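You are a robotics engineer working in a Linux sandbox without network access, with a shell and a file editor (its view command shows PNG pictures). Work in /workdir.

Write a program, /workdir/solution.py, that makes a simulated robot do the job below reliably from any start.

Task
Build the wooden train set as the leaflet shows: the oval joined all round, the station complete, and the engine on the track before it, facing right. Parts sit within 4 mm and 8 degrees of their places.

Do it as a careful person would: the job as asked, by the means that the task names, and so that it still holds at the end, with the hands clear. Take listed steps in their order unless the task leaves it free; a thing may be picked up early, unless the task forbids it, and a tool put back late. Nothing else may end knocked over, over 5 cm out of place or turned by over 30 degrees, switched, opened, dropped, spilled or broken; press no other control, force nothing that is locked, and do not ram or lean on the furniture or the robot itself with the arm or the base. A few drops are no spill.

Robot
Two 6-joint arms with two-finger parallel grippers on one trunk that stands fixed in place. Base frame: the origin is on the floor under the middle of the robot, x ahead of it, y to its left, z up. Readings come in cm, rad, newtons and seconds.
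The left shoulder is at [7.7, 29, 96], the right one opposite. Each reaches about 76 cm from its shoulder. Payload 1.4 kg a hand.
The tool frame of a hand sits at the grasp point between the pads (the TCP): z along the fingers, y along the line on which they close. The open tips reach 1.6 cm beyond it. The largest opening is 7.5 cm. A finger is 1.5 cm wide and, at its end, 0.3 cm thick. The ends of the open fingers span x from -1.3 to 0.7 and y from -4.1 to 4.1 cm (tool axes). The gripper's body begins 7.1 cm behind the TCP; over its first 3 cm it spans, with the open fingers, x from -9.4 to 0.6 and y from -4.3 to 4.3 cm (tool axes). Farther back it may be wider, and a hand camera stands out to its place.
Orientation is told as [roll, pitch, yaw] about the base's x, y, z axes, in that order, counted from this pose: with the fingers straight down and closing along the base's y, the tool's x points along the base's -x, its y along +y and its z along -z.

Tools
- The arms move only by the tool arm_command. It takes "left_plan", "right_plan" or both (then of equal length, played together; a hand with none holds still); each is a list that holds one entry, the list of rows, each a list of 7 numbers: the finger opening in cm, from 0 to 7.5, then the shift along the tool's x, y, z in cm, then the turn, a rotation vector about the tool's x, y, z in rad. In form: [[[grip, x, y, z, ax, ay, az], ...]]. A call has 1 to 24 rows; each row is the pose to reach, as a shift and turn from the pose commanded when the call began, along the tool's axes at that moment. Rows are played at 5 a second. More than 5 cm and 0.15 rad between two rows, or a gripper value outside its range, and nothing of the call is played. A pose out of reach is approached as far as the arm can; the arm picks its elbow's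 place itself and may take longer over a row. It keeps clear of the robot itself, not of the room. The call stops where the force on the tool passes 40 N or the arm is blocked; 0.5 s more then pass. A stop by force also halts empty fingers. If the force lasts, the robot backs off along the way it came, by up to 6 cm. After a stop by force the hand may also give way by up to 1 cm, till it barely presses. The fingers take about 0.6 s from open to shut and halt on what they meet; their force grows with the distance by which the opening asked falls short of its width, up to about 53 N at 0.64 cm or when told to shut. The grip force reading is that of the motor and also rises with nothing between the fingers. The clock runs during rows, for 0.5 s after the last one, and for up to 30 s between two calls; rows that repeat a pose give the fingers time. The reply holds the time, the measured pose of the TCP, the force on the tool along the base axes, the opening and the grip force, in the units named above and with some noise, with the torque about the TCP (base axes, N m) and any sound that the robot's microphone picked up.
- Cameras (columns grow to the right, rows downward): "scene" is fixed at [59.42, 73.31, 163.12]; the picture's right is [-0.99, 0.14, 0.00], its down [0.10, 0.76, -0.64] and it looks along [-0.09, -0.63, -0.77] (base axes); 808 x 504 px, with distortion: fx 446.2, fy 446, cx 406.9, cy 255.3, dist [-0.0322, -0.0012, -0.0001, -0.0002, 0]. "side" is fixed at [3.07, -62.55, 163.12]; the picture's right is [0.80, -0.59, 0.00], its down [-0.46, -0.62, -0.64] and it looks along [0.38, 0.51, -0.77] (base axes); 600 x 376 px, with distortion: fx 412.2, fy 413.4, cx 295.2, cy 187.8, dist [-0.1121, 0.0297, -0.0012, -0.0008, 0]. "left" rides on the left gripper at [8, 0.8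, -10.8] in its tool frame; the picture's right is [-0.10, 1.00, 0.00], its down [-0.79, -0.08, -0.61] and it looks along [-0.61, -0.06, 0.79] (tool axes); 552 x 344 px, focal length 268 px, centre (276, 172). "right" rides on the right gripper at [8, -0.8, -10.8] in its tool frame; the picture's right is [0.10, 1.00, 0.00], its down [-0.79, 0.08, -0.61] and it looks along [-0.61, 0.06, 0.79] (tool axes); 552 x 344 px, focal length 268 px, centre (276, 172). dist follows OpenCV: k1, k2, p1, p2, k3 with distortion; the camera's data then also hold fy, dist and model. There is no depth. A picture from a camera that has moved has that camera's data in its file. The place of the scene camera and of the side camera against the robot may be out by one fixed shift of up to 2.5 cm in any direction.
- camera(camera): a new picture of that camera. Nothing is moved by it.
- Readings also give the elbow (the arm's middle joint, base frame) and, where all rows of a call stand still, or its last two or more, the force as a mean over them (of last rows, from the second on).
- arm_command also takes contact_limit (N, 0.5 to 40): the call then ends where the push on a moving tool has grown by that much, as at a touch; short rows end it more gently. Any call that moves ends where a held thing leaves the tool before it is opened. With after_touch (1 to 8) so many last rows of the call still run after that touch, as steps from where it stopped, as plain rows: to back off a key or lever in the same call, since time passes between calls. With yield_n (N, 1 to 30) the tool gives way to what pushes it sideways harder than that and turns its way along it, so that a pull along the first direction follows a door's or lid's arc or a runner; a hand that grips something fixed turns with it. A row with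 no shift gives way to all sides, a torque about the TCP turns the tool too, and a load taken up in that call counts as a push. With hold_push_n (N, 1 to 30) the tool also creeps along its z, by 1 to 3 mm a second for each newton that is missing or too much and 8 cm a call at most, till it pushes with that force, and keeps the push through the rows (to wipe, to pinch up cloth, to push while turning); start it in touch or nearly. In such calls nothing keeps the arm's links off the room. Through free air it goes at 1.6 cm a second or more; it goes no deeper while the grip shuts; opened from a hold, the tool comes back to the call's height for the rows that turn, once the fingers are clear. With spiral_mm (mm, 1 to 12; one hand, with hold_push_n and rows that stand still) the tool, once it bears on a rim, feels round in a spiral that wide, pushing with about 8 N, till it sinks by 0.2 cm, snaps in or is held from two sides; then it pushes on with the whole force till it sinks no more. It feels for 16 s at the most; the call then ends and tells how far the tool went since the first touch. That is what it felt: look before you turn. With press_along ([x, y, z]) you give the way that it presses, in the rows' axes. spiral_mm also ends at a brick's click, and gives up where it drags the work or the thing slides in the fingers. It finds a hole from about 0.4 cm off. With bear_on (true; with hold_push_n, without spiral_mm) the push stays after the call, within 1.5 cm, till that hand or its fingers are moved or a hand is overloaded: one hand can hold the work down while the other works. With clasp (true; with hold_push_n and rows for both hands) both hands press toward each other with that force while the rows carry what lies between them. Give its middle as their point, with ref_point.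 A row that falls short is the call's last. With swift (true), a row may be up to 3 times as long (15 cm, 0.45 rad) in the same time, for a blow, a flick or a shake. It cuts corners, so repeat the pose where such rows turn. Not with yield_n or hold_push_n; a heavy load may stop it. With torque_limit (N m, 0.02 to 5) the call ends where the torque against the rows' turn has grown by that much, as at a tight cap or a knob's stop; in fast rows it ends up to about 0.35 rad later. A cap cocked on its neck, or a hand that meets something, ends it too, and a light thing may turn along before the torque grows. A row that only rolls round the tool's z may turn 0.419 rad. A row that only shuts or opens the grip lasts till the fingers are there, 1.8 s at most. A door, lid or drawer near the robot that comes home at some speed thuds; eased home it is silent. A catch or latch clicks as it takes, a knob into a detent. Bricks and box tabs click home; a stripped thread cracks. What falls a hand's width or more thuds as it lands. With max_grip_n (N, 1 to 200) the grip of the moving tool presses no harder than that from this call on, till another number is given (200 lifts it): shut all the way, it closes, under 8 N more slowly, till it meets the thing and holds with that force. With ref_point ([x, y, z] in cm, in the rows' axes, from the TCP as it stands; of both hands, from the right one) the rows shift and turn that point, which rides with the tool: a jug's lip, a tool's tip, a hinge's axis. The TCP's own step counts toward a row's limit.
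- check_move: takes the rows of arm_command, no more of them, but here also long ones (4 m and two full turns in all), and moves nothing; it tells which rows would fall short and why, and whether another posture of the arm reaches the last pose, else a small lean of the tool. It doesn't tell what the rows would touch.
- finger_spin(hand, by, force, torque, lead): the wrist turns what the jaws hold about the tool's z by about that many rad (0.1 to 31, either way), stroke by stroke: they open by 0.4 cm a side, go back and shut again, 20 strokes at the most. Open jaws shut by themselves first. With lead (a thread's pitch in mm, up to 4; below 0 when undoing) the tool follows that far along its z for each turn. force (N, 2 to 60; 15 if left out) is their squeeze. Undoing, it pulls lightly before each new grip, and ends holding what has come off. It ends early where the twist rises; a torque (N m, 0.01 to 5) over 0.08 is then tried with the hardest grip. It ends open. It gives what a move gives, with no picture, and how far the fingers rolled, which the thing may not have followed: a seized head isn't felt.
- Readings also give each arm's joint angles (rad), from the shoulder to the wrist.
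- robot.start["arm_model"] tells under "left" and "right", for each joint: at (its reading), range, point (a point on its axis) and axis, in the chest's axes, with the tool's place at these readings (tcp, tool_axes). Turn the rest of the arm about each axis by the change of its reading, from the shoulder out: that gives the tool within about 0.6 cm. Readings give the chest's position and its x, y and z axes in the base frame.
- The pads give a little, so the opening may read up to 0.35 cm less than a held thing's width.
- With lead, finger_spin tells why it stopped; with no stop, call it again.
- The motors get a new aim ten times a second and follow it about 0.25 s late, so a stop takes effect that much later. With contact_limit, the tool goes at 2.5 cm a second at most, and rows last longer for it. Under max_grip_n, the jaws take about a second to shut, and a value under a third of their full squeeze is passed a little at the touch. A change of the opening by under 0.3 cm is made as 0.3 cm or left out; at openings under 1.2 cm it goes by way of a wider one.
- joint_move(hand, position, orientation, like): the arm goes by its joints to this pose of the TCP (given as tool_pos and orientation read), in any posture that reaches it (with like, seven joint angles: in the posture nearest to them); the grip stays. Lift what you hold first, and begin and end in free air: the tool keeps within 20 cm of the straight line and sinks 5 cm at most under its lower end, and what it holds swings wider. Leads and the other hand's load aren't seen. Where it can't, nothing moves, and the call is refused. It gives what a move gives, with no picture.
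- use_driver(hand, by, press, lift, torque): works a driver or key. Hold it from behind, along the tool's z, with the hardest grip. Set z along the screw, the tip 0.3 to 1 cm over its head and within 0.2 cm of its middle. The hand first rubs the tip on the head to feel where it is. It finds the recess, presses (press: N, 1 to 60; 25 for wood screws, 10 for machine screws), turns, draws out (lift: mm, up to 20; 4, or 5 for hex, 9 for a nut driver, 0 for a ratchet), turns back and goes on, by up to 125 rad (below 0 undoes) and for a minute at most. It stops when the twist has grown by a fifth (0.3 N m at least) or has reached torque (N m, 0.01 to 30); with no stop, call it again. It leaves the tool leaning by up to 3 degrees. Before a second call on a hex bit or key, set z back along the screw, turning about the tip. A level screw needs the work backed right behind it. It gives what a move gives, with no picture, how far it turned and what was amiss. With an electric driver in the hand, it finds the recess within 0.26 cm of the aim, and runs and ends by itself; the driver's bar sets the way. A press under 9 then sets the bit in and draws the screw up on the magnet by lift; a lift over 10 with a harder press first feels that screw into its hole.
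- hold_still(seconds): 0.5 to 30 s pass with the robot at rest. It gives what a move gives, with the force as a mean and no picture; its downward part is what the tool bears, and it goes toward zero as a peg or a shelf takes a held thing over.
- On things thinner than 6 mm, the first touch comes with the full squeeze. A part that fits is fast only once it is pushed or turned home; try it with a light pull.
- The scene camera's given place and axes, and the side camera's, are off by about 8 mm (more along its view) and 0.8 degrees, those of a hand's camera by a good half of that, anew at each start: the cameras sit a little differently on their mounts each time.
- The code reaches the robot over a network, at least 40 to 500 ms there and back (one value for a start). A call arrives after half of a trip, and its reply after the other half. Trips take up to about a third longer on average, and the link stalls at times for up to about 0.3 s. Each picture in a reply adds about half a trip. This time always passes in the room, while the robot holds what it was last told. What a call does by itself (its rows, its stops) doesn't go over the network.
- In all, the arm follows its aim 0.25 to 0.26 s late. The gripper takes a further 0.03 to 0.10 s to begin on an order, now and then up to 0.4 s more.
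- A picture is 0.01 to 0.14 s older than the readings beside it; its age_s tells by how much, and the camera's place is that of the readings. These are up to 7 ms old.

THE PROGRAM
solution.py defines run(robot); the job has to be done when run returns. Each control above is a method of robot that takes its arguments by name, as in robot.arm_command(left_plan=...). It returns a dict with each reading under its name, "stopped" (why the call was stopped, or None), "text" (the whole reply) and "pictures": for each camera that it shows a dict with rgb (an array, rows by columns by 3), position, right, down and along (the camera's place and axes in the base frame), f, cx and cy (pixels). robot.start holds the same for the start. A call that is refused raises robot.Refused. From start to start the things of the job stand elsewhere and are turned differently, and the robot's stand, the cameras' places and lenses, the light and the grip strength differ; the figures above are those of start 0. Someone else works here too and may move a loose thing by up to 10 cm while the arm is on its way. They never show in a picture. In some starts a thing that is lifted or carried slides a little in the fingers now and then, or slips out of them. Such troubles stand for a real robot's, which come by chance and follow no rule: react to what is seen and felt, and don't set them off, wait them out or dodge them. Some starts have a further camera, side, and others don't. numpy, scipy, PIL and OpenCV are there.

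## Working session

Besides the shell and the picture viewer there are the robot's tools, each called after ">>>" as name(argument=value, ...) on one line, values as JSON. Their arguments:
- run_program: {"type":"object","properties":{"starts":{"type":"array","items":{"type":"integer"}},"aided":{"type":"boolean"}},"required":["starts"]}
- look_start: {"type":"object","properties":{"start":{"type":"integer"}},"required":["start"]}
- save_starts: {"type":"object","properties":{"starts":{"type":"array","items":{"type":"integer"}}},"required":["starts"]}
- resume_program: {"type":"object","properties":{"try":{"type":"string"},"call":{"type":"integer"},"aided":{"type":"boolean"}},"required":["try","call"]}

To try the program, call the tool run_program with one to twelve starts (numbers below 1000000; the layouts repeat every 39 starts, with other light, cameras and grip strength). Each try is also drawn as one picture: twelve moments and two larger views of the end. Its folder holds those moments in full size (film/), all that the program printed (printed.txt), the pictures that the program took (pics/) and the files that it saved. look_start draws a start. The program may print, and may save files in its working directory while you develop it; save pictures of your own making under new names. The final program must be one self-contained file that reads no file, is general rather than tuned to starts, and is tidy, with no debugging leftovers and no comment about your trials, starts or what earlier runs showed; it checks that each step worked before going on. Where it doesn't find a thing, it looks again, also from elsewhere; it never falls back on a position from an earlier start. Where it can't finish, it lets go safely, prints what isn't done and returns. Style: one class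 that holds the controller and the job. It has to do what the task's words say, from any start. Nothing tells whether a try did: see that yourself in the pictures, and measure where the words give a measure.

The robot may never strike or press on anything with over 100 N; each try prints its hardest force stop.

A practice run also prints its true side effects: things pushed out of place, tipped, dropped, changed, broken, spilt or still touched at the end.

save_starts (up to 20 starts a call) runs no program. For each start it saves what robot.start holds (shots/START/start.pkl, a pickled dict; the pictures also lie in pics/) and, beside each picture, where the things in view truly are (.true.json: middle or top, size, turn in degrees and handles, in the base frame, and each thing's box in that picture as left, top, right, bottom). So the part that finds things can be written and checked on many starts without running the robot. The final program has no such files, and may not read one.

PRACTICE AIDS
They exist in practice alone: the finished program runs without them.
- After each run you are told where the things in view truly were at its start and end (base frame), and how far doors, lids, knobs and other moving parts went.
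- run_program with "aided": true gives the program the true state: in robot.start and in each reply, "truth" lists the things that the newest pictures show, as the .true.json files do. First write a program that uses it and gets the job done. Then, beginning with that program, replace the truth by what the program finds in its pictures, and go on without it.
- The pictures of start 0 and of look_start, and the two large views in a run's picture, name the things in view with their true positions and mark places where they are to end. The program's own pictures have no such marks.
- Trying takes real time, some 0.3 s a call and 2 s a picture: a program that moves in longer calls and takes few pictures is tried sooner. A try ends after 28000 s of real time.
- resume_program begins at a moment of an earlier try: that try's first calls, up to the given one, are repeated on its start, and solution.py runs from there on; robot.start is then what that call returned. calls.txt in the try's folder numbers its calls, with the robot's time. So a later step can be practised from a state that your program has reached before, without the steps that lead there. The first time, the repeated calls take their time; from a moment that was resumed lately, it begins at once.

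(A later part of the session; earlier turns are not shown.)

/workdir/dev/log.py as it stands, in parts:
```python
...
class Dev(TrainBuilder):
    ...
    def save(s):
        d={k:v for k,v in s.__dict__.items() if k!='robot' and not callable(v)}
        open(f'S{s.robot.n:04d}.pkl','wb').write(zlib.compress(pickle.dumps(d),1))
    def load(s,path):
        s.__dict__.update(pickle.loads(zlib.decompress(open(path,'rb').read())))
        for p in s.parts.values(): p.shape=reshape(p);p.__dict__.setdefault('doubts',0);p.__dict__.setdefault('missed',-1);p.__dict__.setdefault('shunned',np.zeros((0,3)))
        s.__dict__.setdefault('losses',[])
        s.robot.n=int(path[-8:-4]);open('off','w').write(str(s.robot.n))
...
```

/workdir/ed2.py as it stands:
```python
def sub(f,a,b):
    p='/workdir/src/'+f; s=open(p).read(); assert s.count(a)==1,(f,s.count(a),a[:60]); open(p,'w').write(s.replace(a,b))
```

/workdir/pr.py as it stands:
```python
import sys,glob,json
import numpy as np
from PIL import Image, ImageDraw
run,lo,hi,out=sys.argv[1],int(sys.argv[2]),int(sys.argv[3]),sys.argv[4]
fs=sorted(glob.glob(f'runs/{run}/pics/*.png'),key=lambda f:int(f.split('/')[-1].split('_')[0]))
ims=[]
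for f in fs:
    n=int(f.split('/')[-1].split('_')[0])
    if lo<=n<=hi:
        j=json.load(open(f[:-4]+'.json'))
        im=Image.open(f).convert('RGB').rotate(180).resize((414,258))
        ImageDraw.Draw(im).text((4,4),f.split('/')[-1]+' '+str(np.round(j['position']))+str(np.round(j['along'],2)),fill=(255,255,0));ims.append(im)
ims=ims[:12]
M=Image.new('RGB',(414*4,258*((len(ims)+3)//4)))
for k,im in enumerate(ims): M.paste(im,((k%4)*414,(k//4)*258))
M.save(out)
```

View /workdir/v/s.png

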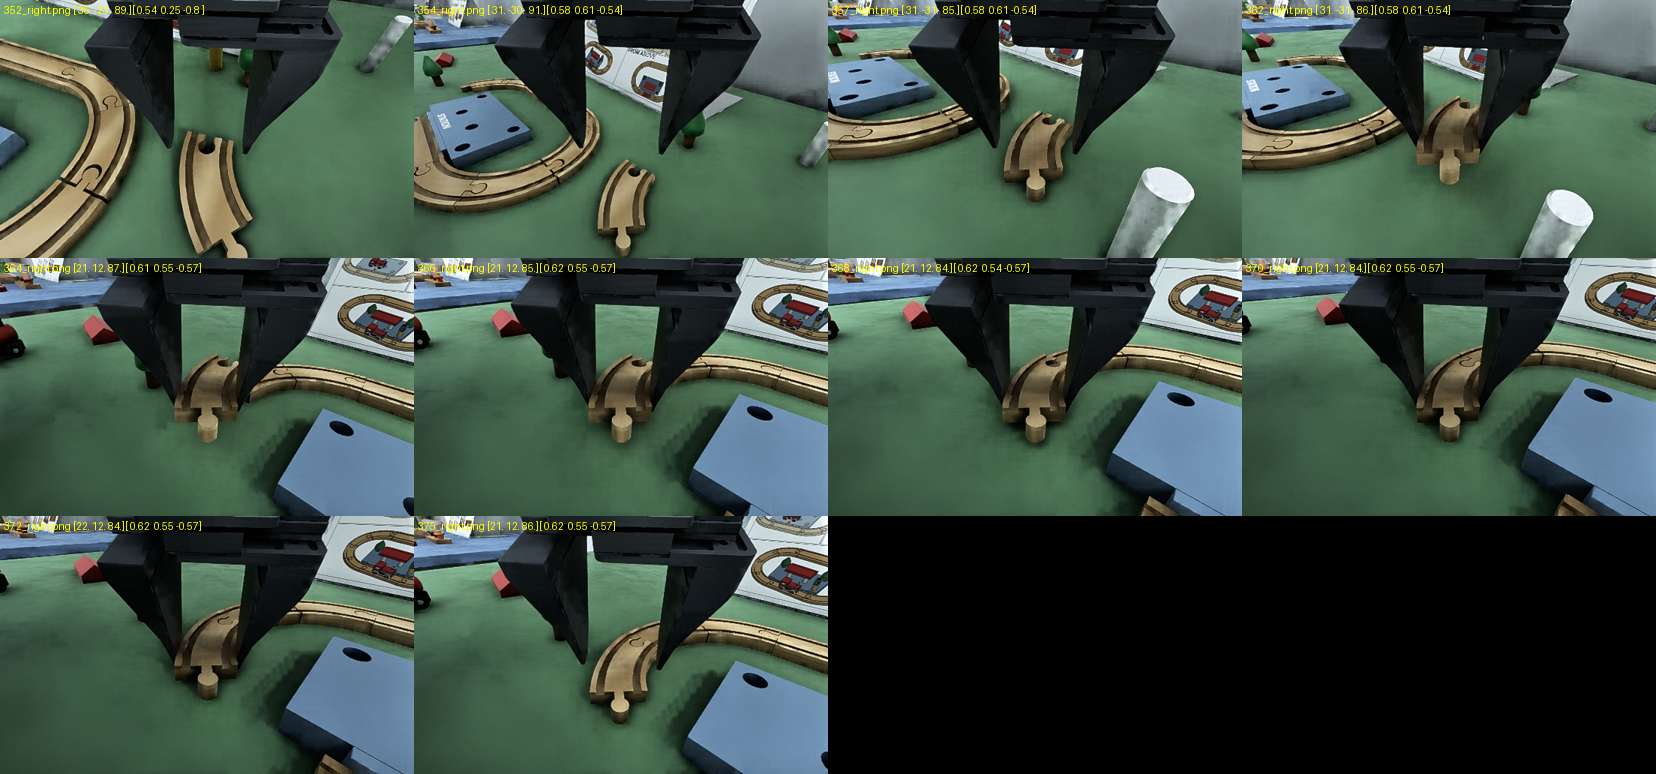

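```bash
cd /workdir && python3 pr.py 055_start317 330 346 v/s.png && python3 -c "
from PIL import Image
a=Image.open('v/s.png');b=Image.open('runs/055_start317/film/08_483s.png').convert('RGB')
M=Image.new('RGB',(a.width,a.height+b.height));M.paste(a,(0,0));M.paste(b,(0,a.height));M.save('v/s.png')"; sed -n '/    def route/,/    def obstacles/p;' solution.py | head -5; sed -n '/room to move in/,/    def obstacles/p' solution.py
```

```text
    # ---------------------------------------------------------------------------- room to move in

    def standing(self, parts=None):
        """A chart of the heights of some parts, or of all that are not in a hand."""
        if parts is None:
            parts = [part for part in self.parts.values() if not self.holder(part)]
        return relief((part.shape, part.pose) for part in parts)

    def others(self, part):
        return [other for other in self.parts.values() if other is not part]

    def obstacles(self, part):
```

View /workdir/v/s.png

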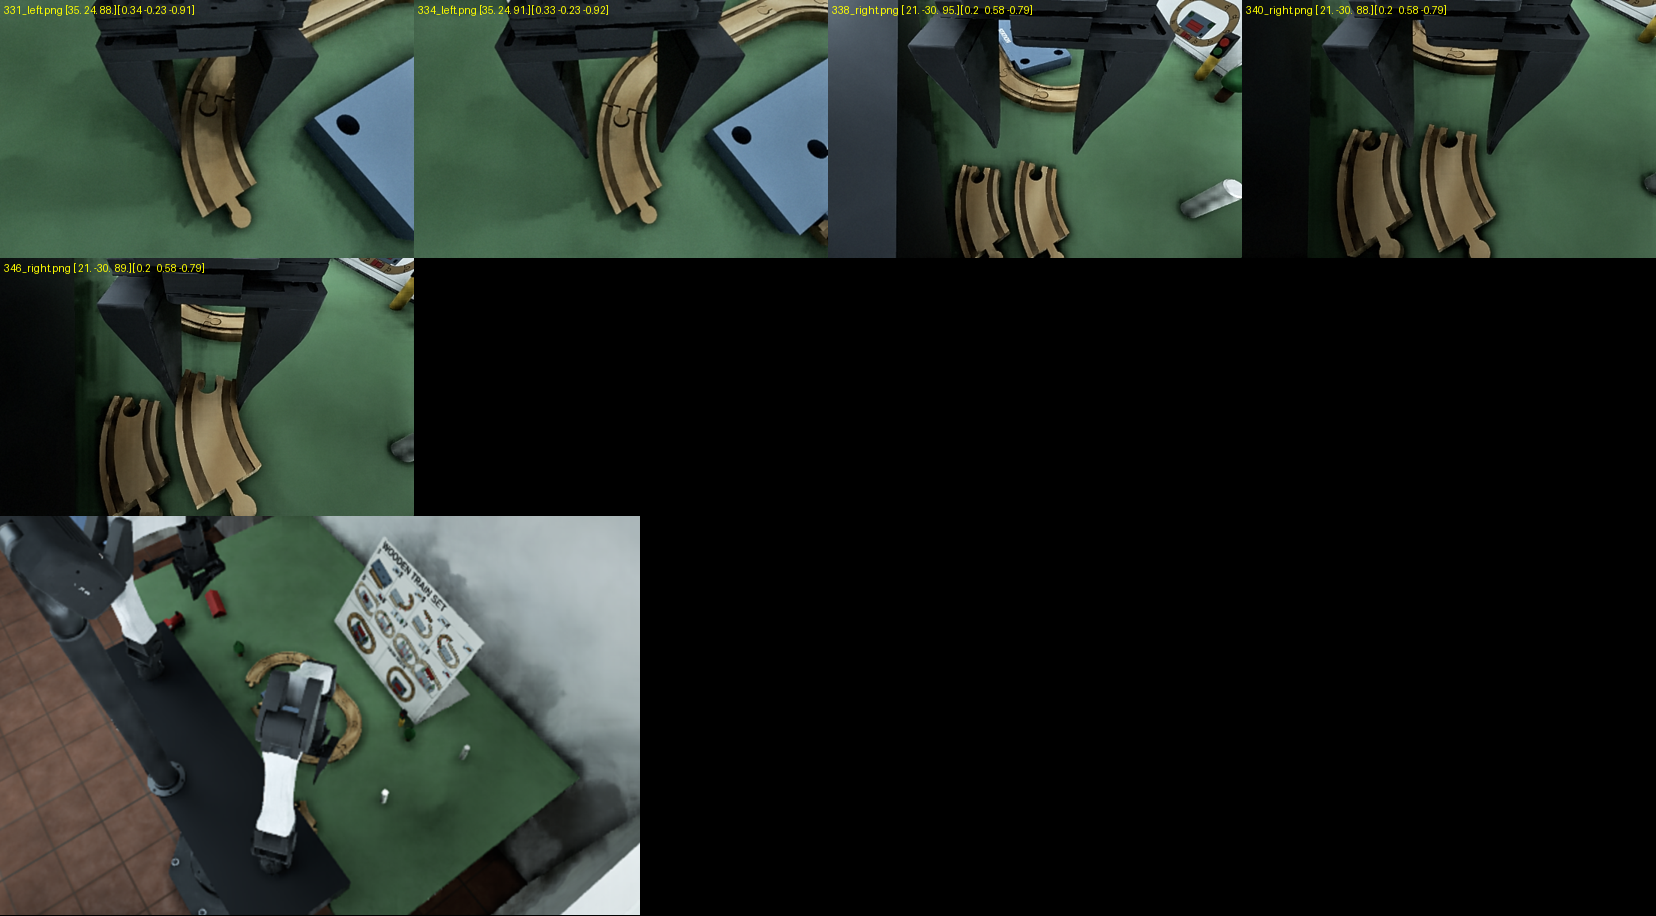

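```bash
cd /workdir && python3 - <<'EOF'
import glob,json,numpy as np
fs=sorted(glob.glob('runs/055_start317/pics/*.json'),key=lambda f:int(f.split('/')[-1].split('_')[0]))
fs=[f for f in fs if not f.split('/')[-1].startswith('000') and 'true' not in f]
cams=[l.split() for l in open('runs/055_start317/calls.txt') if l.strip().endswith('camera')]
print(len(fs),len(cams))
for f,c in zip(fs,cams):
    if 325<int(c[0])<350:
        j=json.load(open(f));print(c[0],f.split('/')[-1],np.round(j['position']),np.round(j['along'],2))
EOF
sed -n '/    def squatters/,/    def sight/p' solution.py | head -130
```

```text
221 221
327 368_right.json [21. 12. 84.] [ 0.62  0.54 -0.57]
329 370_right.json [21. 12. 84.] [ 0.62  0.55 -0.57]
331 372_right.json [22. 12. 84.] [ 0.62  0.55 -0.57]
334 375_right.json [21. 12. 86.] [ 0.62  0.55 -0.57]
338 380_right.json [ 20. -19. 102.] [ 0.07  0.13 -0.99]
341 383_right.json [ 16. -25.  93.] [ 0.24  0.3  -0.92]
347 389_right.json [ 20. -15.  98.] [ 0.42 -0.39 -0.82]
349 391_right.json [ 20. -23. 102.] [ 0.43 -0.02 -0.9 ]
    def squatters(self, shape, poses, margin):
        """The loose parts that lie within a margin of where a shape is to go."""
        room = widen(relief((shape, pose) for pose in poses), margin) > 0
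        return [part for part in self.loose()
                if not self.holder(part) and (room & (self.standing([part]) > 0)).any()]

    def reachable(self, arm, tools):
        """Joint readings for poses of the tool, or as near to them as the arm and the trunk allow.
        High over the table the arm is not stretched full."""
        joints = self.joints_for(arm, shift(np.arange(0, 6, 0.25)[:, None]) @ tools)
        first = np.minimum(body_room(arm.side, joints), BODY_GAP).argmax(0)
        joints = joints[first, np.arange(len(tools))]
        lack = (STIFF_ELBOW - joints[:, 2]).clip(0) * np.interp(tools[:, 2, 3], (5.5, 7.5), (0, 1))
        joints += np.outer(lack, (0, -0.5, 1, -0.5, 0, 0))
        return joints.clip(JOINT_LOW + 0.02, JOINT_HIGH - 0.02)

    def straight_path(self, arm, start, goal):
        twist = twist_to(goal, start)
        count = int(max(np.linalg.norm(twist[3:]) / 2.5, np.linalg.norm(twist[:3]) / 0.12)) + 1
        return list(self.reachable(arm, np.array(
            [nudge(start, share * twist) for share in np.arange(1, count + 1) / count])))

    def glide(self, arm, tool, pace=1.0):
        self.follow(arm, self.straight_path(arm, self.tool(arm), tool), pace)

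    def travel(self, arm, goal):
        """Takes a hand up, over whatever is in the way and down to a pose. A load stays low."""
        if not np.allclose(goal, self.tool(arm, self.lookout(arm, 0))):
            self.park(self.arms[arm is self.arms[0]])
        start, points = self.tool(arm), hand_points(arm.width)
        if arm.held:
            points = np.vstack([points, carry(inverse(start) @ arm.held.pose, arm.held.shape.sole)])
        chart = widen(np.maximum(self.standing() + 1.5, self.walls), 2.0)
        best = Record(cost=np.inf)
        for level, inward in product((3.5, 5.5, 9, 11.5, 15)[0 if arm.held else 2:], (0, 7, 14)):
            ends = [shift(z=max(0, level - carry(tool, points)[:, 2].min())) @ tool
                    for tool in (start, goal)]
            near = [drawn_in(arm.side, tool, inward) for tool in ends]
            way = self.reachable(arm, np.array([ends[0], *near, ends[1]]))
            joints = np.vstack([np.linspace(way[i], way[i + 1], count)
                                for i, count in enumerate((5, 30, 5))])
            tools = self.base(arm) @ tool_at(arm.side, joints + self.joint_errors(arm, arm.joints))
            hits = (clearance(chart, tools, points) < 0) | (body_room(arm.side, joints) < 0.6)
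            cost = hits.sum() + 0.02 * (level + inward)
            if cost < best.cost:
                best = Record(cost=cost, ends=ends, way=list(way[1:] if inward else way[3:]))
        self.follow(arm, self.straight_path(arm, start, best.ends[0]) + best.way
                    + self.straight_path(arm, best.ends[1], goal))

    def park(self, arm):
        home = self.lookout(arm, 0)
        if abs(arm.joints - home).max() > 0.1:
            self.travel(arm, self.tool(arm, home))

    # ------------------------------------------------------------------------- taking and setting

    def sight(self, arm, part, roughly=False):
```

```bash
cd /workdir && python3 -c "
from ed2 import sub
sub('60_work.py','for x in (28, 48, 66) for y in range(-54, 55, 18)]','for x in (20, 34, 50, 66) for y in range(-54, 55, 18)]')
" && python3 build.py final && python3 lint.py | grep -v "shadows\|unused local"; diff solution.py final_v2.py
```

```text
unused ['__init__', 'run']
attrs never read set()
1535c1535
<         grid = [np.array([x, y, 0.0]) for x in (20, 34, 50, 66) for y in range(-54, 55, 18)]
---
>         grid = [np.array([x, y, 0.0]) for x in (28, 48, 66) for y in range(-54, 55, 18)]
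```

>>> run_program(starts=[335,336,337,338,339,340,341,342,343,344,345,356])

```text
start 335: the program ran to its end; ended at 638 s after 533 calls; force stops 0; side effects: none; picture: runs/056_start335/film.png
truly, at the start (base frame, cm): toy station middle [36.4, 16.8, 74.9], turned -36.0 degrees; curved track middle [49.4, -20.0, 74.6], turned 118.0 degrees; curved track middle [35.5, -5.2, 74.6], turned 0.0 degrees; curved track middle [34.6, -18.2, 74.6], turned 93.0 degrees; curved track middle [23.3, -19.6, 74.6], turned -111.0 degrees; straight track middle [27.9, -29.7, 74.6], turned 1.0 degrees; curved track middle [62.4, 35.3, 74.6], turned -113.0 degrees; curved track middle [47.6, 43.8, 74.6], turned 44.0 degrees; curved track middle [35.6, 42.8, 74.6], turned 103.0 degrees; curved track middle [25.4, 42.8, 74.6], turned -117.0 degrees; toy engine middle [27.2, 60.2, 76.6], turned -13.0 degrees; roof post middle [48.6, -32.0, 77.0], turned 73.0 degrees; roof post middle [49.6, -8.9, 77.0], turned 7.0 degrees; toy signal middle [57.8, -21.8, 77.5], turned -69.0 degrees; toy tree middle [48.4, 59.5, 77.3], turned -16.0 degrees; toy tree middle [46.6, -42.9, 77.3], turned 52.0 degrees
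truly, at the end (base frame, cm): toy station middle [30.9, 5.9, 74.9], turned -90.0 degrees; curved track middle [40.1, -10.2, 74.6], turned 23.0 degrees; curved track middle [27.1, -5.4, 74.6], turned -68.0 degrees; curved track middle [32.6, -10.4, 74.6], turned -23.0 degrees; curved track middle [26.9, 16.6, 74.6], turned -113.0 degrees; straight track middle [46.1, 6.7, 74.6], turned 90.0 degrees; curved track middle [32.1, 22.0, 74.6], turned -158.0 degrees; curved track middle [39.6, 22.3, 74.6], turned 157.0 degrees; curved track middle [45.2, -4.7, 74.6], turned 67.0 degrees; curved track middle [45.1, 17.2, 74.6], turned 112.0 degrees; toy engine middle [26.0, 5.9, 77.6], turned -90.0 degrees; roof post middle [32.0, 8.9, 77.5], turned -40.0 degrees; roof post middle [32.0, 3.0, 77.5], turned -17.0 degrees; toy signal middle [30.0, -1.6, 78.0], turned -91.0 degrees; toy tree middle [36.2, 13.4, 77.8], turned -141.0 degrees; toy tree middle [35.9, -1.6, 77.8], turned 125.0 degrees
The train set is built.

start 336: the program ran to its end; ended at 676 s after 544 calls; force stops 0; side effects: none; picture: runs/056_start336/film.png
truly, at the start (base frame, cm): toy station middle [37.2, 5.5, 74.9], turned -90.0 degrees; curved track middle [61.0, -24.2, 74.6], turned -170.0 degrees; curved track middle [47.4, -22.1, 74.6], turned 55.0 degrees; curved track middle [38.2, -24.0, 74.6], turned -92.0 degrees; curved track middle [28.8, -19.6, 74.6], turned -77.0 degrees; straight track middle [43.2, -34.4, 74.6], turned 9.0 degrees; curved track middle [59.1, 27.3, 74.6], turned 82.0 degrees; curved track middle [44.5, 30.0, 74.6], turned -94.0 degrees; curved track middle [36.4, 32.2, 74.6], turned 90.0 degrees; curved track middle [27.8, 24.8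, 74.6], turned -83.0 degrees; toy engine middle [28.2, 42.5, 76.6], turned 23.0 degrees; roof post middle [60.3, -6.3, 77.0], turned 48.0 degrees; roof post middle [55.6, -4.3, 77.0], turned 153.0 degrees; toy signal middle [62.3, -31.9, 77.5], turned -66.0 degrees; toy tree middle [44.3, 41.2, 77.3], turned -104.0 degrees; toy tree middle [72.4, -31.7, 77.3], turned 26.0 degrees
truly, at the end (base frame, cm): toy station middle [32.3, 4.4, 74.9], turned -89.0 degrees; curved track middle [33.3, 20.5, 74.6], turned -156.0 degrees; curved track middle [41.9, -11.6, 74.6], turned 24.0 degrees; curved track middle [28.8, -7.1, 74.6], turned -67.0 degrees; curved track middle [34.4, -12.0, 74.6], turned -22.0 degrees; straight track middle [47.6, 5.4, 74.6], turned 90.0 degrees; curved track middle [28.4, 14.8, 74.6], turned -112.0 degrees; curved track middle [46.8, -6.0, 74.6], turned 69.0 degrees; curved track middle [40.8, 20.9, 74.6], turned 158.0 degrees; curved track middle [46.4, 15.8, 74.6], turned 113.0 degrees; toy engine middle [27.6, 4.1, 77.5], turned -89.0 degrees; roof post middle [33.6, 1.4, 77.5], turned -156.0 degrees; roof post middle [33.4, 7.4, 77.5], turned -121.0 degrees; toy signal middle [31.6, -3.2, 78.0], turned -89.0 degrees; toy tree middle [37.4, 11.9, 77.8], turned -150.0 degrees; toy tree middle [37.5, -3.1, 77.8], turned 119.0 degrees
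Setback: the left arm was stopped: stopped in row 1 (left hand): the held thing left the tool; the commanded pose is now the measured one
Setback: the fingers do not get round the curve
Setback: the curve is not where it was expected
The train set is built.

start 337: the program ran to its end; ended at 844 s after 614 calls; force stops 0; side effects: none; picture: runs/056_start337/film.png
truly, at the start (base frame, cm): toy station middle [46.6, -11.8, 74.9], turned 8.0 degrees; curved track middle [56.2, -35.0, 74.6], turned -113.0 degrees; curved track middle [46.7, -27.9, 74.6], turned -88.0 degrees; curved track middle [38.6, -38.2, 74.6], turned -76.0 degrees; curved track middle [28.8, -22.8, 74.6], turned -87.0 degrees; straight track middle [45.5, -48.7, 74.6], turned -173.0 degrees; curved track middle [65.1, 26.4, 74.6], turned -20.0 degrees; curved track middle [45.1, 18.3, 74.6], turned 102.0 degrees; curved track middle [43.7, 6.0, 74.6], turned 172.0 degrees; curved track middle [31.4, 15.7, 74.6], turned 34.0 degrees; toy engine middle [29.6, 34.3, 76.6], turned 133.0 degrees; roof post middle [67.4, -35.7, 77.0], turned 171.0 degrees; roof post middle [32.5, -13.6, 77.0], turned 25.0 degrees; toy signal middle [48.4, -40.6, 77.5], turned -89.0 degrees; toy tree middle [46.6, 46.8, 77.3], turned 55.0 degrees; toy tree middle [63.0, -56.0, 77.3], turned 84.0 degrees
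truly, at the end (base frame, cm): toy station middle [30.5, 5.7, 74.9], turned -90.0 degrees; curved track middle [44.9, -4.9, 74.6], turned 68.0 degrees; curved track middle [32.3, -10.7, 74.6], turned -23.0 degrees; curved track middle [26.9, -5.6, 74.6], turned -68.0 degrees; curved track middle [39.8, -10.5, 74.6], turned 22.0 degrees; straight track middle [45.9, 6.6, 74.6], turned 90.0 degrees; curved track middle [26.6, 16.4, 74.6], turned -112.0 degrees; curved track middle [44.8, 17.0, 74.6], turned 113.0 degrees; curved track middle [31.6, 21.8, 74.6], turned -158.0 degrees; curved track middle [39.1, 22.0, 74.6], turned 157.0 degrees; toy engine middle [25.6, 5.6, 77.6], turned -90.0 degrees; roof post middle [31.7, 2.7, 77.5], turned 144.0 degrees; roof post middle [31.8, 8.7, 77.5], turned -66.0 degrees; toy signal middle [29.6, -1.8, 78.0], turned -90.0 degrees; toy tree middle [35.8, 13.2, 77.8], turned -140.0 degrees; toy tree middle [35.6, -1.8, 77.8], turned 166.0 degrees
Setback: the curve is not where it was expected
The train set is built.

start 338: the program ran to its end; ended at 792 s after 526 calls; force stops 0; side effects: none; picture: runs/056_start338/film.png
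truly, at the start (base frame, cm): toy station middle [48.6, -1.2, 74.9], turned 9.0 degrees; curved track middle [58.9, -17.5, 74.6], turned 46.0 degrees; curved track middle [43.5, -31.4, 74.6], turned 71.0 degrees; curved track middle [38.4, -16.4, 74.6], turned 35.0 degrees; curved track middle [32.8, -28.9, 74.6], turned -96.0 degrees; straight track middle [40.9, -42.5, 74.6], turned -4.0 degrees; curved track middle [66.1, 23.9, 74.6], turned 86.0 degrees; curved track middle [51.5, 21.1, 74.6], turned -99.0 degrees; curved track middle [43.0, 27.1, 74.6], turned 94.0 degrees; curved track middle [34.7, 27.6, 74.6], turned -102.0 degrees; toy engine middle [45.2, 44.6, 76.6], turned -137.0 degrees; roof post middle [33.1, -50.9, 77.0], turned 103.0 degrees; roof post middle [67.4, -40.5, 77.0], turned -104.0 degrees; toy signal middle [51.9, -44.4, 77.5], turned -95.0 degrees; toy tree middle [66.3, 2.7, 77.3], turned 1.0 degrees; toy tree middle [65.4, -51.4, 77.3], turned 90.0 degrees
truly, at the end (base frame, cm): toy station middle [35.1, -6.4, 74.9], turned -90.0 degrees; curved track middle [49.6, -17.0, 74.6], turned 67.0 degrees; curved track middle [36.8, -22.8, 74.6], turned -23.0 degrees; curved track middle [44.4, -22.6, 74.6], turned 22.0 degrees; curved track middle [31.5, -17.7, 74.6], turned -68.0 degrees; straight track middle [50.5, -5.6, 74.6], turned 90.0 degrees; curved track middle [31.2, 4.3, 74.6], turned -113.0 degrees; curved track middle [36.3, 9.8, 74.6], turned -158.0 degrees; curved track middle [43.9, 10.0, 74.6], turned 157.0 degrees; curved track middle [49.4, 5.0, 74.6], turned 112.0 degrees; toy engine middle [30.3, -6.4, 77.6], turned -90.0 degrees; roof post middle [36.4, -3.4, 77.5], turned 47.0 degrees; roof post middle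 [36.3, -9.5, 77.5], turned -151.0 degrees; toy signal middle [34.2, -13.9, 78.0], turned -90.0 degrees; toy tree middle [40.3, -13.9, 77.8], turned 85.0 degrees; toy tree middle [40.4, 1.0, 77.8], turned -73.0 degrees
Setback: the straight is not where it was expected
The train set is built.

start 339: the program ran to its end; ended at 819 s after 629 calls; force stops 0; side effects: none; picture: runs/056_start339/film.png
truly, at the start (base frame, cm): toy station middle [38.7, 18.6, 74.9], turned -107.0 degrees; curved track middle [67.7, -13.3, 74.6], turned 10.0 degrees; curved track middle [39.5, -6.3, 74.6], turned 61.0 degrees; curved track middle [45.8, -18.9, 74.6], turned 164.0 degrees; curved track middle [27.7, -2.6, 74.6], turned -95.0 degrees; straight track middle [36.8, -27.3, 74.6], turned -6.0 degrees; curved track middle [64.2, 47.9, 74.6], turned -83.0 degrees; curved track middle [50.7, 39.6, 74.6], turned 96.0 degrees; curved track middle [38.4, 40.3, 74.6], turned 77.0 degrees; curved track middle [26.4, 38.7, 74.6], turned -89.0 degrees; toy engine middle [29.2, 56.2, 76.6], turned 165.0 degrees; roof post middle [51.5, -31.7, 77.0], turned 151.0 degrees; roof post middle [24.3, -30.8, 77.0], turned -64.0 degrees; toy signal middle [54.3, -24.7, 77.5], turned -70.0 degrees; toy tree middle [71.0, 47.1, 77.3], turned -85.0 degrees; toy tree middle [44.9, -38.9, 77.3], turned -92.0 degrees
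truly, at the end (base frame, cm): toy station middle [32.7, 2.0, 74.9], turned -90.0 degrees; curved track middle [33.8, 18.0, 74.6], turned -158.0 degrees; curved track middle [29.1, -9.4, 74.6], turned -67.0 degrees; curved track middle [42.2, -14.1, 74.6], turned 22.0 degrees; curved track middle [34.7, -14.5, 74.6], turned -22.0 degrees; straight track middle [48.0, 2.9, 74.6], turned 90.0 degrees; curved track middle [28.8, 12.5, 74.6], turned -112.0 degrees; curved track middle [47.2, -8.5, 74.6], turned 68.0 degrees; curved track middle [41.2, 18.3, 74.6], turned 158.0 degrees; curved track middle [46.8, 13.3, 74.6], turned 113.0 degrees; toy engine middle [27.9, 1.9, 77.6], turned -90.0 degrees; roof post middle [33.9, 4.9, 77.5], turned 38.0 degrees; toy signal middle [31.9, -5.5, 78.0], turned -89.0 degrees; toy tree middle [37.9, -5.5, 77.8], turned 56.0 degrees; toy tree middle [37.8, 9.5, 77.8], turned 161.0 degrees; station roof middle [33.9, 1.8, 81.0], turned -89.0 degrees
Setback: the fingers did not close on the station as they should
The train set is built.

start 340: the program ran to its end; ended at 687 s after 539 calls; force stops 0; side effects: none; picture: runs/056_start340/film.png
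truly, at the start (base frame, cm): toy station middle [38.1, 11.3, 74.9], turned 105.0 degrees; curved track middle [55.6, -15.9, 74.6], turned 87.0 degrees; curved track middle [47.5, -15.1, 74.6], turned 73.0 degrees; curved track middle [37.9, -19.9, 74.6], turned -105.0 degrees; curved track middle [29.1, -20.6, 74.6], turned -93.0 degrees; straight track middle [39.9, -47.9, 74.6], turned 80.0 degrees; curved track middle [56.9, 17.2, 74.6], turned 27.0 degrees; curved track middle [55.7, 30.2, 74.6], turned -76.0 degrees; curved track middle [42.3, 30.2, 74.6], turned 105.0 degrees; curved track middle [30.4, 34.7, 74.6], turned -60.0 degrees; toy engine middle [28.6, 49.9, 76.6], turned 103.0 degrees; roof post middle [58.7, 5.7, 77.0], turned 0.0 degrees; roof post middle [66.8, -31.9, 77.0], turned 139.0 degrees; toy signal middle [48.0, -33.5, 77.5], turned -81.0 degrees; toy tree middle [58.6, 45.6, 77.3], turned 21.0 degrees; toy tree middle [66.1, -23.7, 77.3], turned -40.0 degrees
truly, at the end (base frame, cm): toy station middle [30.5, 6.2, 74.9], turned -90.0 degrees; curved track middle [45.0, -4.3, 74.6], turned 68.0 degrees; curved track middle [32.5, -10.2, 74.6], turned -21.0 degrees; curved track middle [26.3, 16.8, 74.6], turned -111.0 degrees; curved track middle [40.1, -9.8, 74.6], turned 23.0 degrees; straight track middle [45.9, 7.3, 74.6], turned 91.0 degrees; curved track middle [31.4, 22.3, 74.6], turned -157.0 degrees; curved track middle [44.5, 17.7, 74.6], turned 114.0 degrees; curved track middle [38.9, 22.7, 74.6], turned 158.0 degrees; curved track middle [26.9, -5.2, 74.6], turned -68.0 degrees; toy engine middle [25.7, 6.2, 77.6], turned -90.0 degrees; roof post middle [31.6, 9.3, 77.5], turned 62.0 degrees; roof post middle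 [31.6, 3.2, 77.5], turned -94.0 degrees; toy signal middle [29.7, -1.4, 78.0], turned -90.0 degrees; toy tree middle [35.7, 13.8, 77.8], turned -87.0 degrees; toy tree middle [35.7, -1.2, 77.8], turned -17.0 degrees
Setback: the curve is not where it was expected
The train set is built.

start 341: the program ran to its end; ended at 854 s after 532 calls; force stops 0; side effects: none; picture: runs/056_start341/film.png
truly, at the start (base frame, cm): toy station middle [40.8, -2.4, 74.9], turned 18.0 degrees; curved track middle [59.8, -35.4, 74.6], turned -86.0 degrees; curved track middle [49.3, -32.5, 74.6], turned 95.0 degrees; curved track middle [42.1, -38.2, 74.6], turned -88.0 degrees; curved track middle [27.6, -34.4, 74.6], turned -92.0 degrees; straight track middle [37.1, -51.9, 74.6], turned 7.0 degrees; curved track middle [50.6, 28.4, 74.6], turned 143.0 degrees; curved track middle [40.0, 14.1, 74.6], turned 8.0 degrees; curved track middle [39.0, 27.0, 74.6], turned -63.0 degrees; curved track middle [28.8, 21.4, 74.6], turned -112.0 degrees; toy engine middle [31.7, 38.3, 76.6], turned 77.0 degrees; roof post middle [27.5, -12.9, 77.0], turned -99.0 degrees; roof post middle [59.6, -22.6, 77.0], turned 86.0 degrees; toy signal middle [65.8, -39.6, 77.5], turned -84.0 degrees; toy tree middle [49.6, 13.1, 77.3], turned -114.0 degrees; toy tree middle [39.6, -25.5, 77.3], turned -102.0 degrees
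truly, at the end (base frame, cm): toy station middle [32.4, -1.9, 74.9], turned -91.0 degrees; curved track middle [46.7, -12.5, 74.6], turned 67.0 degrees; curved track middle [34.1, -18.3, 74.6], turned -23.0 degrees; curved track middle [28.7, -13.2, 74.6], turned -67.0 degrees; curved track middle [41.7, -17.9, 74.6], turned 22.0 degrees; straight track middle [47.7, -1.1, 74.6], turned 89.0 degrees; curved track middle [28.7, 8.8, 74.6], turned -113.0 degrees; curved track middle [46.7, 9.3, 74.6], turned 112.0 degrees; curved track middle [33.7, 14.2, 74.6], turned -158.0 degrees; curved track middle [41.2, 14.5, 74.6], turned 157.0 degrees; toy engine middle [27.7, -1.7, 77.5], turned -91.0 degrees; roof post middle [33.6, 1.1, 77.5], turned -81.0 degrees; roof post middle [33.5, -4.9, 77.5], turned 167.0 degrees; toy signal middle [31.4, -9.4, 78.0], turned -90.0 degrees; toy tree middle [37.5, -9.5, 77.8], turned -122.0 degrees; toy tree middle [37.6, 5.6, 77.8], turned -78.0 degrees
Setback: the station is not where it was expected
The train set is built.

start 342: the program ran to its end; ended at 879 s after 561 calls; force stops 0; side effects: none; picture: runs/056_start342/film.png
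truly, at the start (base frame, cm): toy station middle [39.6, 5.3, 74.9], turned -168.0 degrees; curved track middle [54.7, -23.5, 74.6], turned 88.0 degrees; curved track middle [47.8, -11.5, 74.6], turned 3.0 degrees; curved track middle [31.9, -19.6, 74.6], turned -100.0 degrees; curved track middle [23.1, -16.9, 74.6], turned -107.0 degrees; straight track middle [26.9, -35.1, 74.6], turned 0.0 degrees; curved track middle [65.2, 30.6, 74.6], turned -21.0 degrees; curved track middle [41.2, 26.4, 74.6], turned -86.0 degrees; curved track middle [24.4, 16.9, 74.6], turned 95.0 degrees; curved track middle [24.2, 35.7, 74.6], turned -102.0 degrees; toy engine middle [33.5, 40.7, 76.6], turned 176.0 degrees; roof post middle [48.8, -29.0, 77.0], turned 73.0 degrees; roof post middle [51.7, -34.8, 77.0], turned -167.0 degrees; toy signal middle [40.7, -34.3, 77.5], turned -85.0 degrees; toy tree middle [51.2, 40.3, 77.3], turned 18.0 degrees; toy tree middle [46.3, -23.1, 77.3], turned 175.0 degrees
truly, at the end (base frame, cm): toy station middle [30.5, -5.5, 74.9], turned -89.0 degrees; curved track middle [40.1, -21.5, 74.6], turned 23.0 degrees; curved track middle [32.7, -22.0, 74.6], turned -22.0 degrees; curved track middle [45.1, -15.9, 74.6], turned 68.0 degrees; curved track middle [27.0, -17.0, 74.6], turned -67.0 degrees; straight track middle [45.8, -4.4, 74.6], turned 91.0 degrees; curved track middle [26.4, 5.0, 74.6], turned -111.0 degrees; curved track middle [44.4, 6.0, 74.6], turned 114.0 degrees; curved track middle [38.8, 11.0, 74.6], turned 158.0 degrees; curved track middle [31.3, 10.6, 74.6], turned -157.0 degrees; toy engine middle [25.7, -5.4, 77.6], turned -89.0 degrees; roof post middle [31.7, -2.5, 77.5], turned 109.0 degrees; roof post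 middle [31.7, -8.5, 77.5], turned 175.0 degrees; toy signal middle [29.8, -13.1, 78.0], turned -86.0 degrees; toy tree middle [35.7, -12.9, 77.8], turned -26.0 degrees; toy tree middle [35.6, 2.0, 77.8], turned 43.0 degrees
Setback: the fingers did not close on the station as they should
Setback: the roof does not go into its seat
The train set is built.

start 343: the program ran to its end; ended at 833 s after 617 calls; force stops 0; side effects: none; picture: runs/056_start343/film.png
truly, at the start (base frame, cm): toy station middle [26.4, 4.4, 74.9], turned -81.0 degrees; curved track middle [57.1, -16.3, 74.6], turned 26.0 degrees; curved track middle [39.1, -22.5, 74.6], turned -10.0 degrees; curved track middle [34.5, -12.8, 74.6], turned -92.0 degrees; curved track middle [23.1, -17.3, 74.6], turned -97.0 degrees; straight track middle [25.8, -31.6, 74.6], turned 8.0 degrees; curved track middle [46.3, 38.9, 74.6], turned -159.0 degrees; curved track middle [35.7, 37.3, 74.6], turned -98.0 degrees; curved track middle [27.5, 40.2, 74.6], turned 80.0 degrees; curved track middle [19.4, 41.0, 74.6], turned -78.0 degrees; toy engine middle [20.6, 54.5, 76.6], turned 125.0 degrees; roof post middle [51.6, -27.4, 77.0], turned 101.0 degrees; roof post middle [47.8, 6.7, 77.0], turned 150.0 degrees; toy signal middle [41.6, -33.8, 77.5], turned -91.0 degrees; toy tree middle [27.8, 50.9, 77.3], turned 38.0 degrees; toy tree middle [45.8, -10.6, 77.3], turned -157.0 degrees
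truly, at the end (base frame, cm): toy station middle [30.4, 6.3, 74.9], turned -89.0 degrees; curved track middle [39.9, -9.6, 74.6], turned 23.0 degrees; curved track middle [27.0, -5.1, 74.6], turned -66.0 degrees; curved track middle [32.5, -10.0, 74.6], turned -21.0 degrees; curved track middle [31.3, 22.5, 74.6], turned -157.0 degrees; straight track middle [45.7, 7.5, 74.6], turned 91.0 degrees; curved track middle [44.9, -4.0, 74.6], turned 69.0 degrees; curved track middle [44.3, 18.0, 74.6], turned 114.0 degrees; curved track middle [38.8, 23.0, 74.6], turned 158.0 degrees; curved track middle [26.4, 16.9, 74.6], turned -111.0 degrees; toy engine middle [25.6, 6.2, 77.6], turned -89.0 degrees; roof post middle [31.7, 3.4, 77.5], turned -78.0 degrees; roof post middle [31.6, 9.4, 77.5], turned -55.0 degrees; toy signal middle [29.8, -1.2, 78.0], turned -89.0 degrees; toy tree middle [35.4, 14.0, 77.8], turned -40.0 degrees; toy tree middle [35.7, -1.1, 77.8], turned 91.0 degrees
Setback: the left arm was stopped: None
Setback: the left arm was stopped: None
Setback: the left arm was stopped: None
Setback: it found no way there; nothing moved
Setback: it found no way there; nothing moved
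Setback: it found no way there; nothing moved
Setback: the fingers do not get round the curve
The train set is built.

start 344: the program ran to its end; ended at 780 s after 569 calls; force stops 0; side effects: none; picture: runs/056_start344/film.png
truly, at the start (base frame, cm): toy station middle [39.4, 0.6, 74.9], turned -56.0 degrees; curved track middle [55.3, -21.8, 74.6], turned -30.0 degrees; curved track middle [44.5, -18.0, 74.6], turned 108.0 degrees; curved track middle [33.6, -21.9, 74.6], turned -126.0 degrees; curved track middle [22.3, -23.1, 74.6], turned -104.0 degrees; straight track middle [33.0, -47.4, 74.6], turned -121.0 degrees; curved track middle [50.2, 32.9, 74.6], turned -31.0 degrees; curved track middle [41.4, 20.5, 74.6], turned 49.0 degrees; curved track middle [32.6, 38.2, 74.6], turned -81.0 degrees; curved track middle [28.4, 21.1, 74.6], turned -113.0 degrees; toy engine middle [22.7, 47.3, 76.6], turned -16.0 degrees; roof post middle [56.8, -6.3, 77.0], turned 161.0 degrees; roof post middle [21.5, -11.2, 77.0], turned 18.0 degrees; toy signal middle [49.6, -37.3, 77.5], turned -117.0 degrees; toy tree middle [52.5, 22.4, 77.3], turned -140.0 degrees; toy tree middle [44.7, -45.4, 77.3], turned -173.0 degrees
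truly, at the end (base frame, cm): toy station middle [30.6, 6.3, 74.9], turned -89.0 degrees; curved track middle [40.3, -9.6, 74.6], turned 22.0 degrees; curved track middle [32.7, -10.0, 74.6], turned -22.0 degrees; curved track middle [31.5, 22.4, 74.6], turned -156.0 degrees; curved track middle [26.6, 16.8, 74.6], turned -112.0 degrees; straight track middle [45.9, 7.4, 74.6], turned 91.0 degrees; curved track middle [39.1, 22.9, 74.6], turned 158.0 degrees; curved track middle [27.2, -5.0, 74.6], turned -67.0 degrees; curved track middle [45.2, -4.0, 74.6], turned 68.0 degrees; curved track middle [44.5, 17.9, 74.6], turned 113.0 degrees; toy engine middle [25.8, 6.3, 77.6], turned -89.0 degrees; roof post middle [31.8, 3.3, 77.5], turned -50.0 degrees; roof post middle [31.8, 9.4, 77.5], turned -33.0 degrees; toy signal middle [30.0, -1.2, 78.0], turned -89.0 degrees; toy tree middle [35.7, 14.0, 77.8], turned -124.0 degrees; toy tree middle [35.9, -1.1, 77.8], turned 116.0 degrees
The train set is built.

start 345: the program ran to its end; ended at 636 s after 512 calls; force stops 0; side effects: none; picture: runs/056_start345/film.png
truly, at the start (base frame, cm): toy station middle [42.0, 5.7, 74.9], turned -88.0 degrees; curved track middle [60.2, -25.4, 74.6], turned 15.0 degrees; curved track middle [49.7, -19.1, 74.6], turned 89.0 degrees; curved track middle [40.6, -17.7, 74.6], turned -76.0 degrees; curved track middle [30.9, -10.9, 74.6], turned -82.0 degrees; straight track middle [31.6, -35.3, 74.6], turned -2.0 degrees; curved track middle [64.3, 37.6, 74.6], turned -81.0 degrees; curved track middle [48.1, 24.7, 74.6], turned 91.0 degrees; curved track middle [36.0, 28.6, 74.6], turned 99.0 degrees; curved track middle [28.0, 27.7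, 74.6], turned -83.0 degrees; toy engine middle [36.1, 45.2, 76.6], turned -83.0 degrees; roof post middle [51.7, -47.7, 77.0], turned 105.0 degrees; roof post middle [55.9, -1.5, 77.0], turned -126.0 degrees; toy signal middle [47.5, -30.4, 77.5], turned -70.0 degrees; toy tree middle [55.3, 24.2, 77.3], turned -73.0 degrees; toy tree middle [48.1, -39.2, 77.3], turned -130.0 degrees
truly, at the end (base frame, cm): toy station middle [30.4, -5.8, 74.9], turned -90.0 degrees; curved track middle [44.8, -16.5, 74.6], turned 67.0 degrees; curved track middle [26.8, -17.2, 74.6], turned -68.0 degrees; curved track middle [32.3, -22.2, 74.6], turned -23.0 degrees; curved track middle [39.8, -22.0, 74.6], turned 22.0 degrees; straight track middle [45.8, -5.1, 74.6], turned 90.0 degrees; curved track middle [26.5, 4.8, 74.6], turned -112.0 degrees; curved track middle [31.6, 10.3, 74.6], turned -158.0 degrees; curved track middle [44.6, 5.4, 74.6], turned 113.0 degrees; curved track middle [39.0, 10.5, 74.6], turned 157.0 degrees; toy engine middle [25.6, -5.8, 77.6], turned -91.0 degrees; roof post middle [31.6, -2.8, 77.5], turned 2.0 degrees; roof post middle [31.6, -8.8, 77.5], turned 21.0 degrees; toy signal middle [29.5, -13.3, 78.0], turned -90.0 degrees; toy tree middle [35.5, -13.3, 77.8], turned -96.0 degrees; toy tree middle [35.6, 1.6, 77.8], turned 155.0 degrees
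Setback: the curve is not where it was expected
The train set is built.

start 356: the program ran to its end; ended at 855 s after 671 calls; force stops 0; side effects: none; picture: runs/056_start356/film.png
truly, at the start (base frame, cm): toy station middle [27.8, 3.3, 74.9], turned -84.0 degrees; curved track middle [46.6, -9.3, 74.6], turned -11.0 degrees; curved track middle [35.6, -20.5, 74.6], turned 94.0 degrees; curved track middle [28.7, -22.7, 74.6], turned -92.0 degrees; curved track middle [18.1, -22.6, 74.6], turned -98.0 degrees; straight track middle [21.2, -33.0, 74.6], turned -8.0 degrees; curved track middle [51.3, 28.9, 74.6], turned -14.0 degrees; curved track middle [39.3, 38.0, 74.6], turned -85.0 degrees; curved track middle [24.4, 20.2, 74.6], turned 147.0 degrees; curved track middle [23.8, 40.6, 74.6], turned 169.0 degrees; toy engine middle [19.9, 49.4, 76.6], turned 17.0 degrees; roof post middle [61.4, -32.8, 77.0], turned 86.0 degrees; roof post middle [36.8, -30.2, 77.0], turned -65.0 degrees; toy signal middle [54.5, -15.8, 77.5], turned -85.0 degrees; toy tree middle [30.9, 29.2, 77.3], turned 59.0 degrees; toy tree middle [53.2, -20.5, 77.3], turned -100.0 degrees
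truly, at the end (base frame, cm): toy station middle [30.6, 4.4, 74.9], turned -89.0 degrees; curved track middle [40.2, -11.4, 74.6], turned 23.0 degrees; curved track middle [32.7, -11.9, 74.6], turned -22.0 degrees; curved track middle [45.2, -6.0, 74.6], turned 68.0 degrees; curved track middle [26.7, 14.9, 74.6], turned -113.0 degrees; straight track middle [45.9, 5.4, 74.6], turned 90.0 degrees; curved track middle [31.7, 20.6, 74.6], turned -157.0 degrees; curved track middle [27.1, -6.9, 74.6], turned -67.0 degrees; curved track middle [44.6, 16.0, 74.6], turned 114.0 degrees; curved track middle [39.1, 21.0, 74.6], turned 158.0 degrees; toy engine middle [25.9, 4.4, 77.5], turned -90.0 degrees; roof post middle [31.8, 1.5, 77.5], turned -180.0 degrees; roof post middle [31.7, 7.4, 77.5], turned -33.0 degrees; toy signal middle [29.8, -3.1, 78.0], turned -89.0 degrees; toy tree middle [35.7, 12.0, 77.8], turned -87.0 degrees; toy tree middle [35.8, -3.0, 77.8], turned -43.0 degrees
Setback: the fingers did not close on the station as they should
Setback: the curve does not go into its seat
The train set is built.
```

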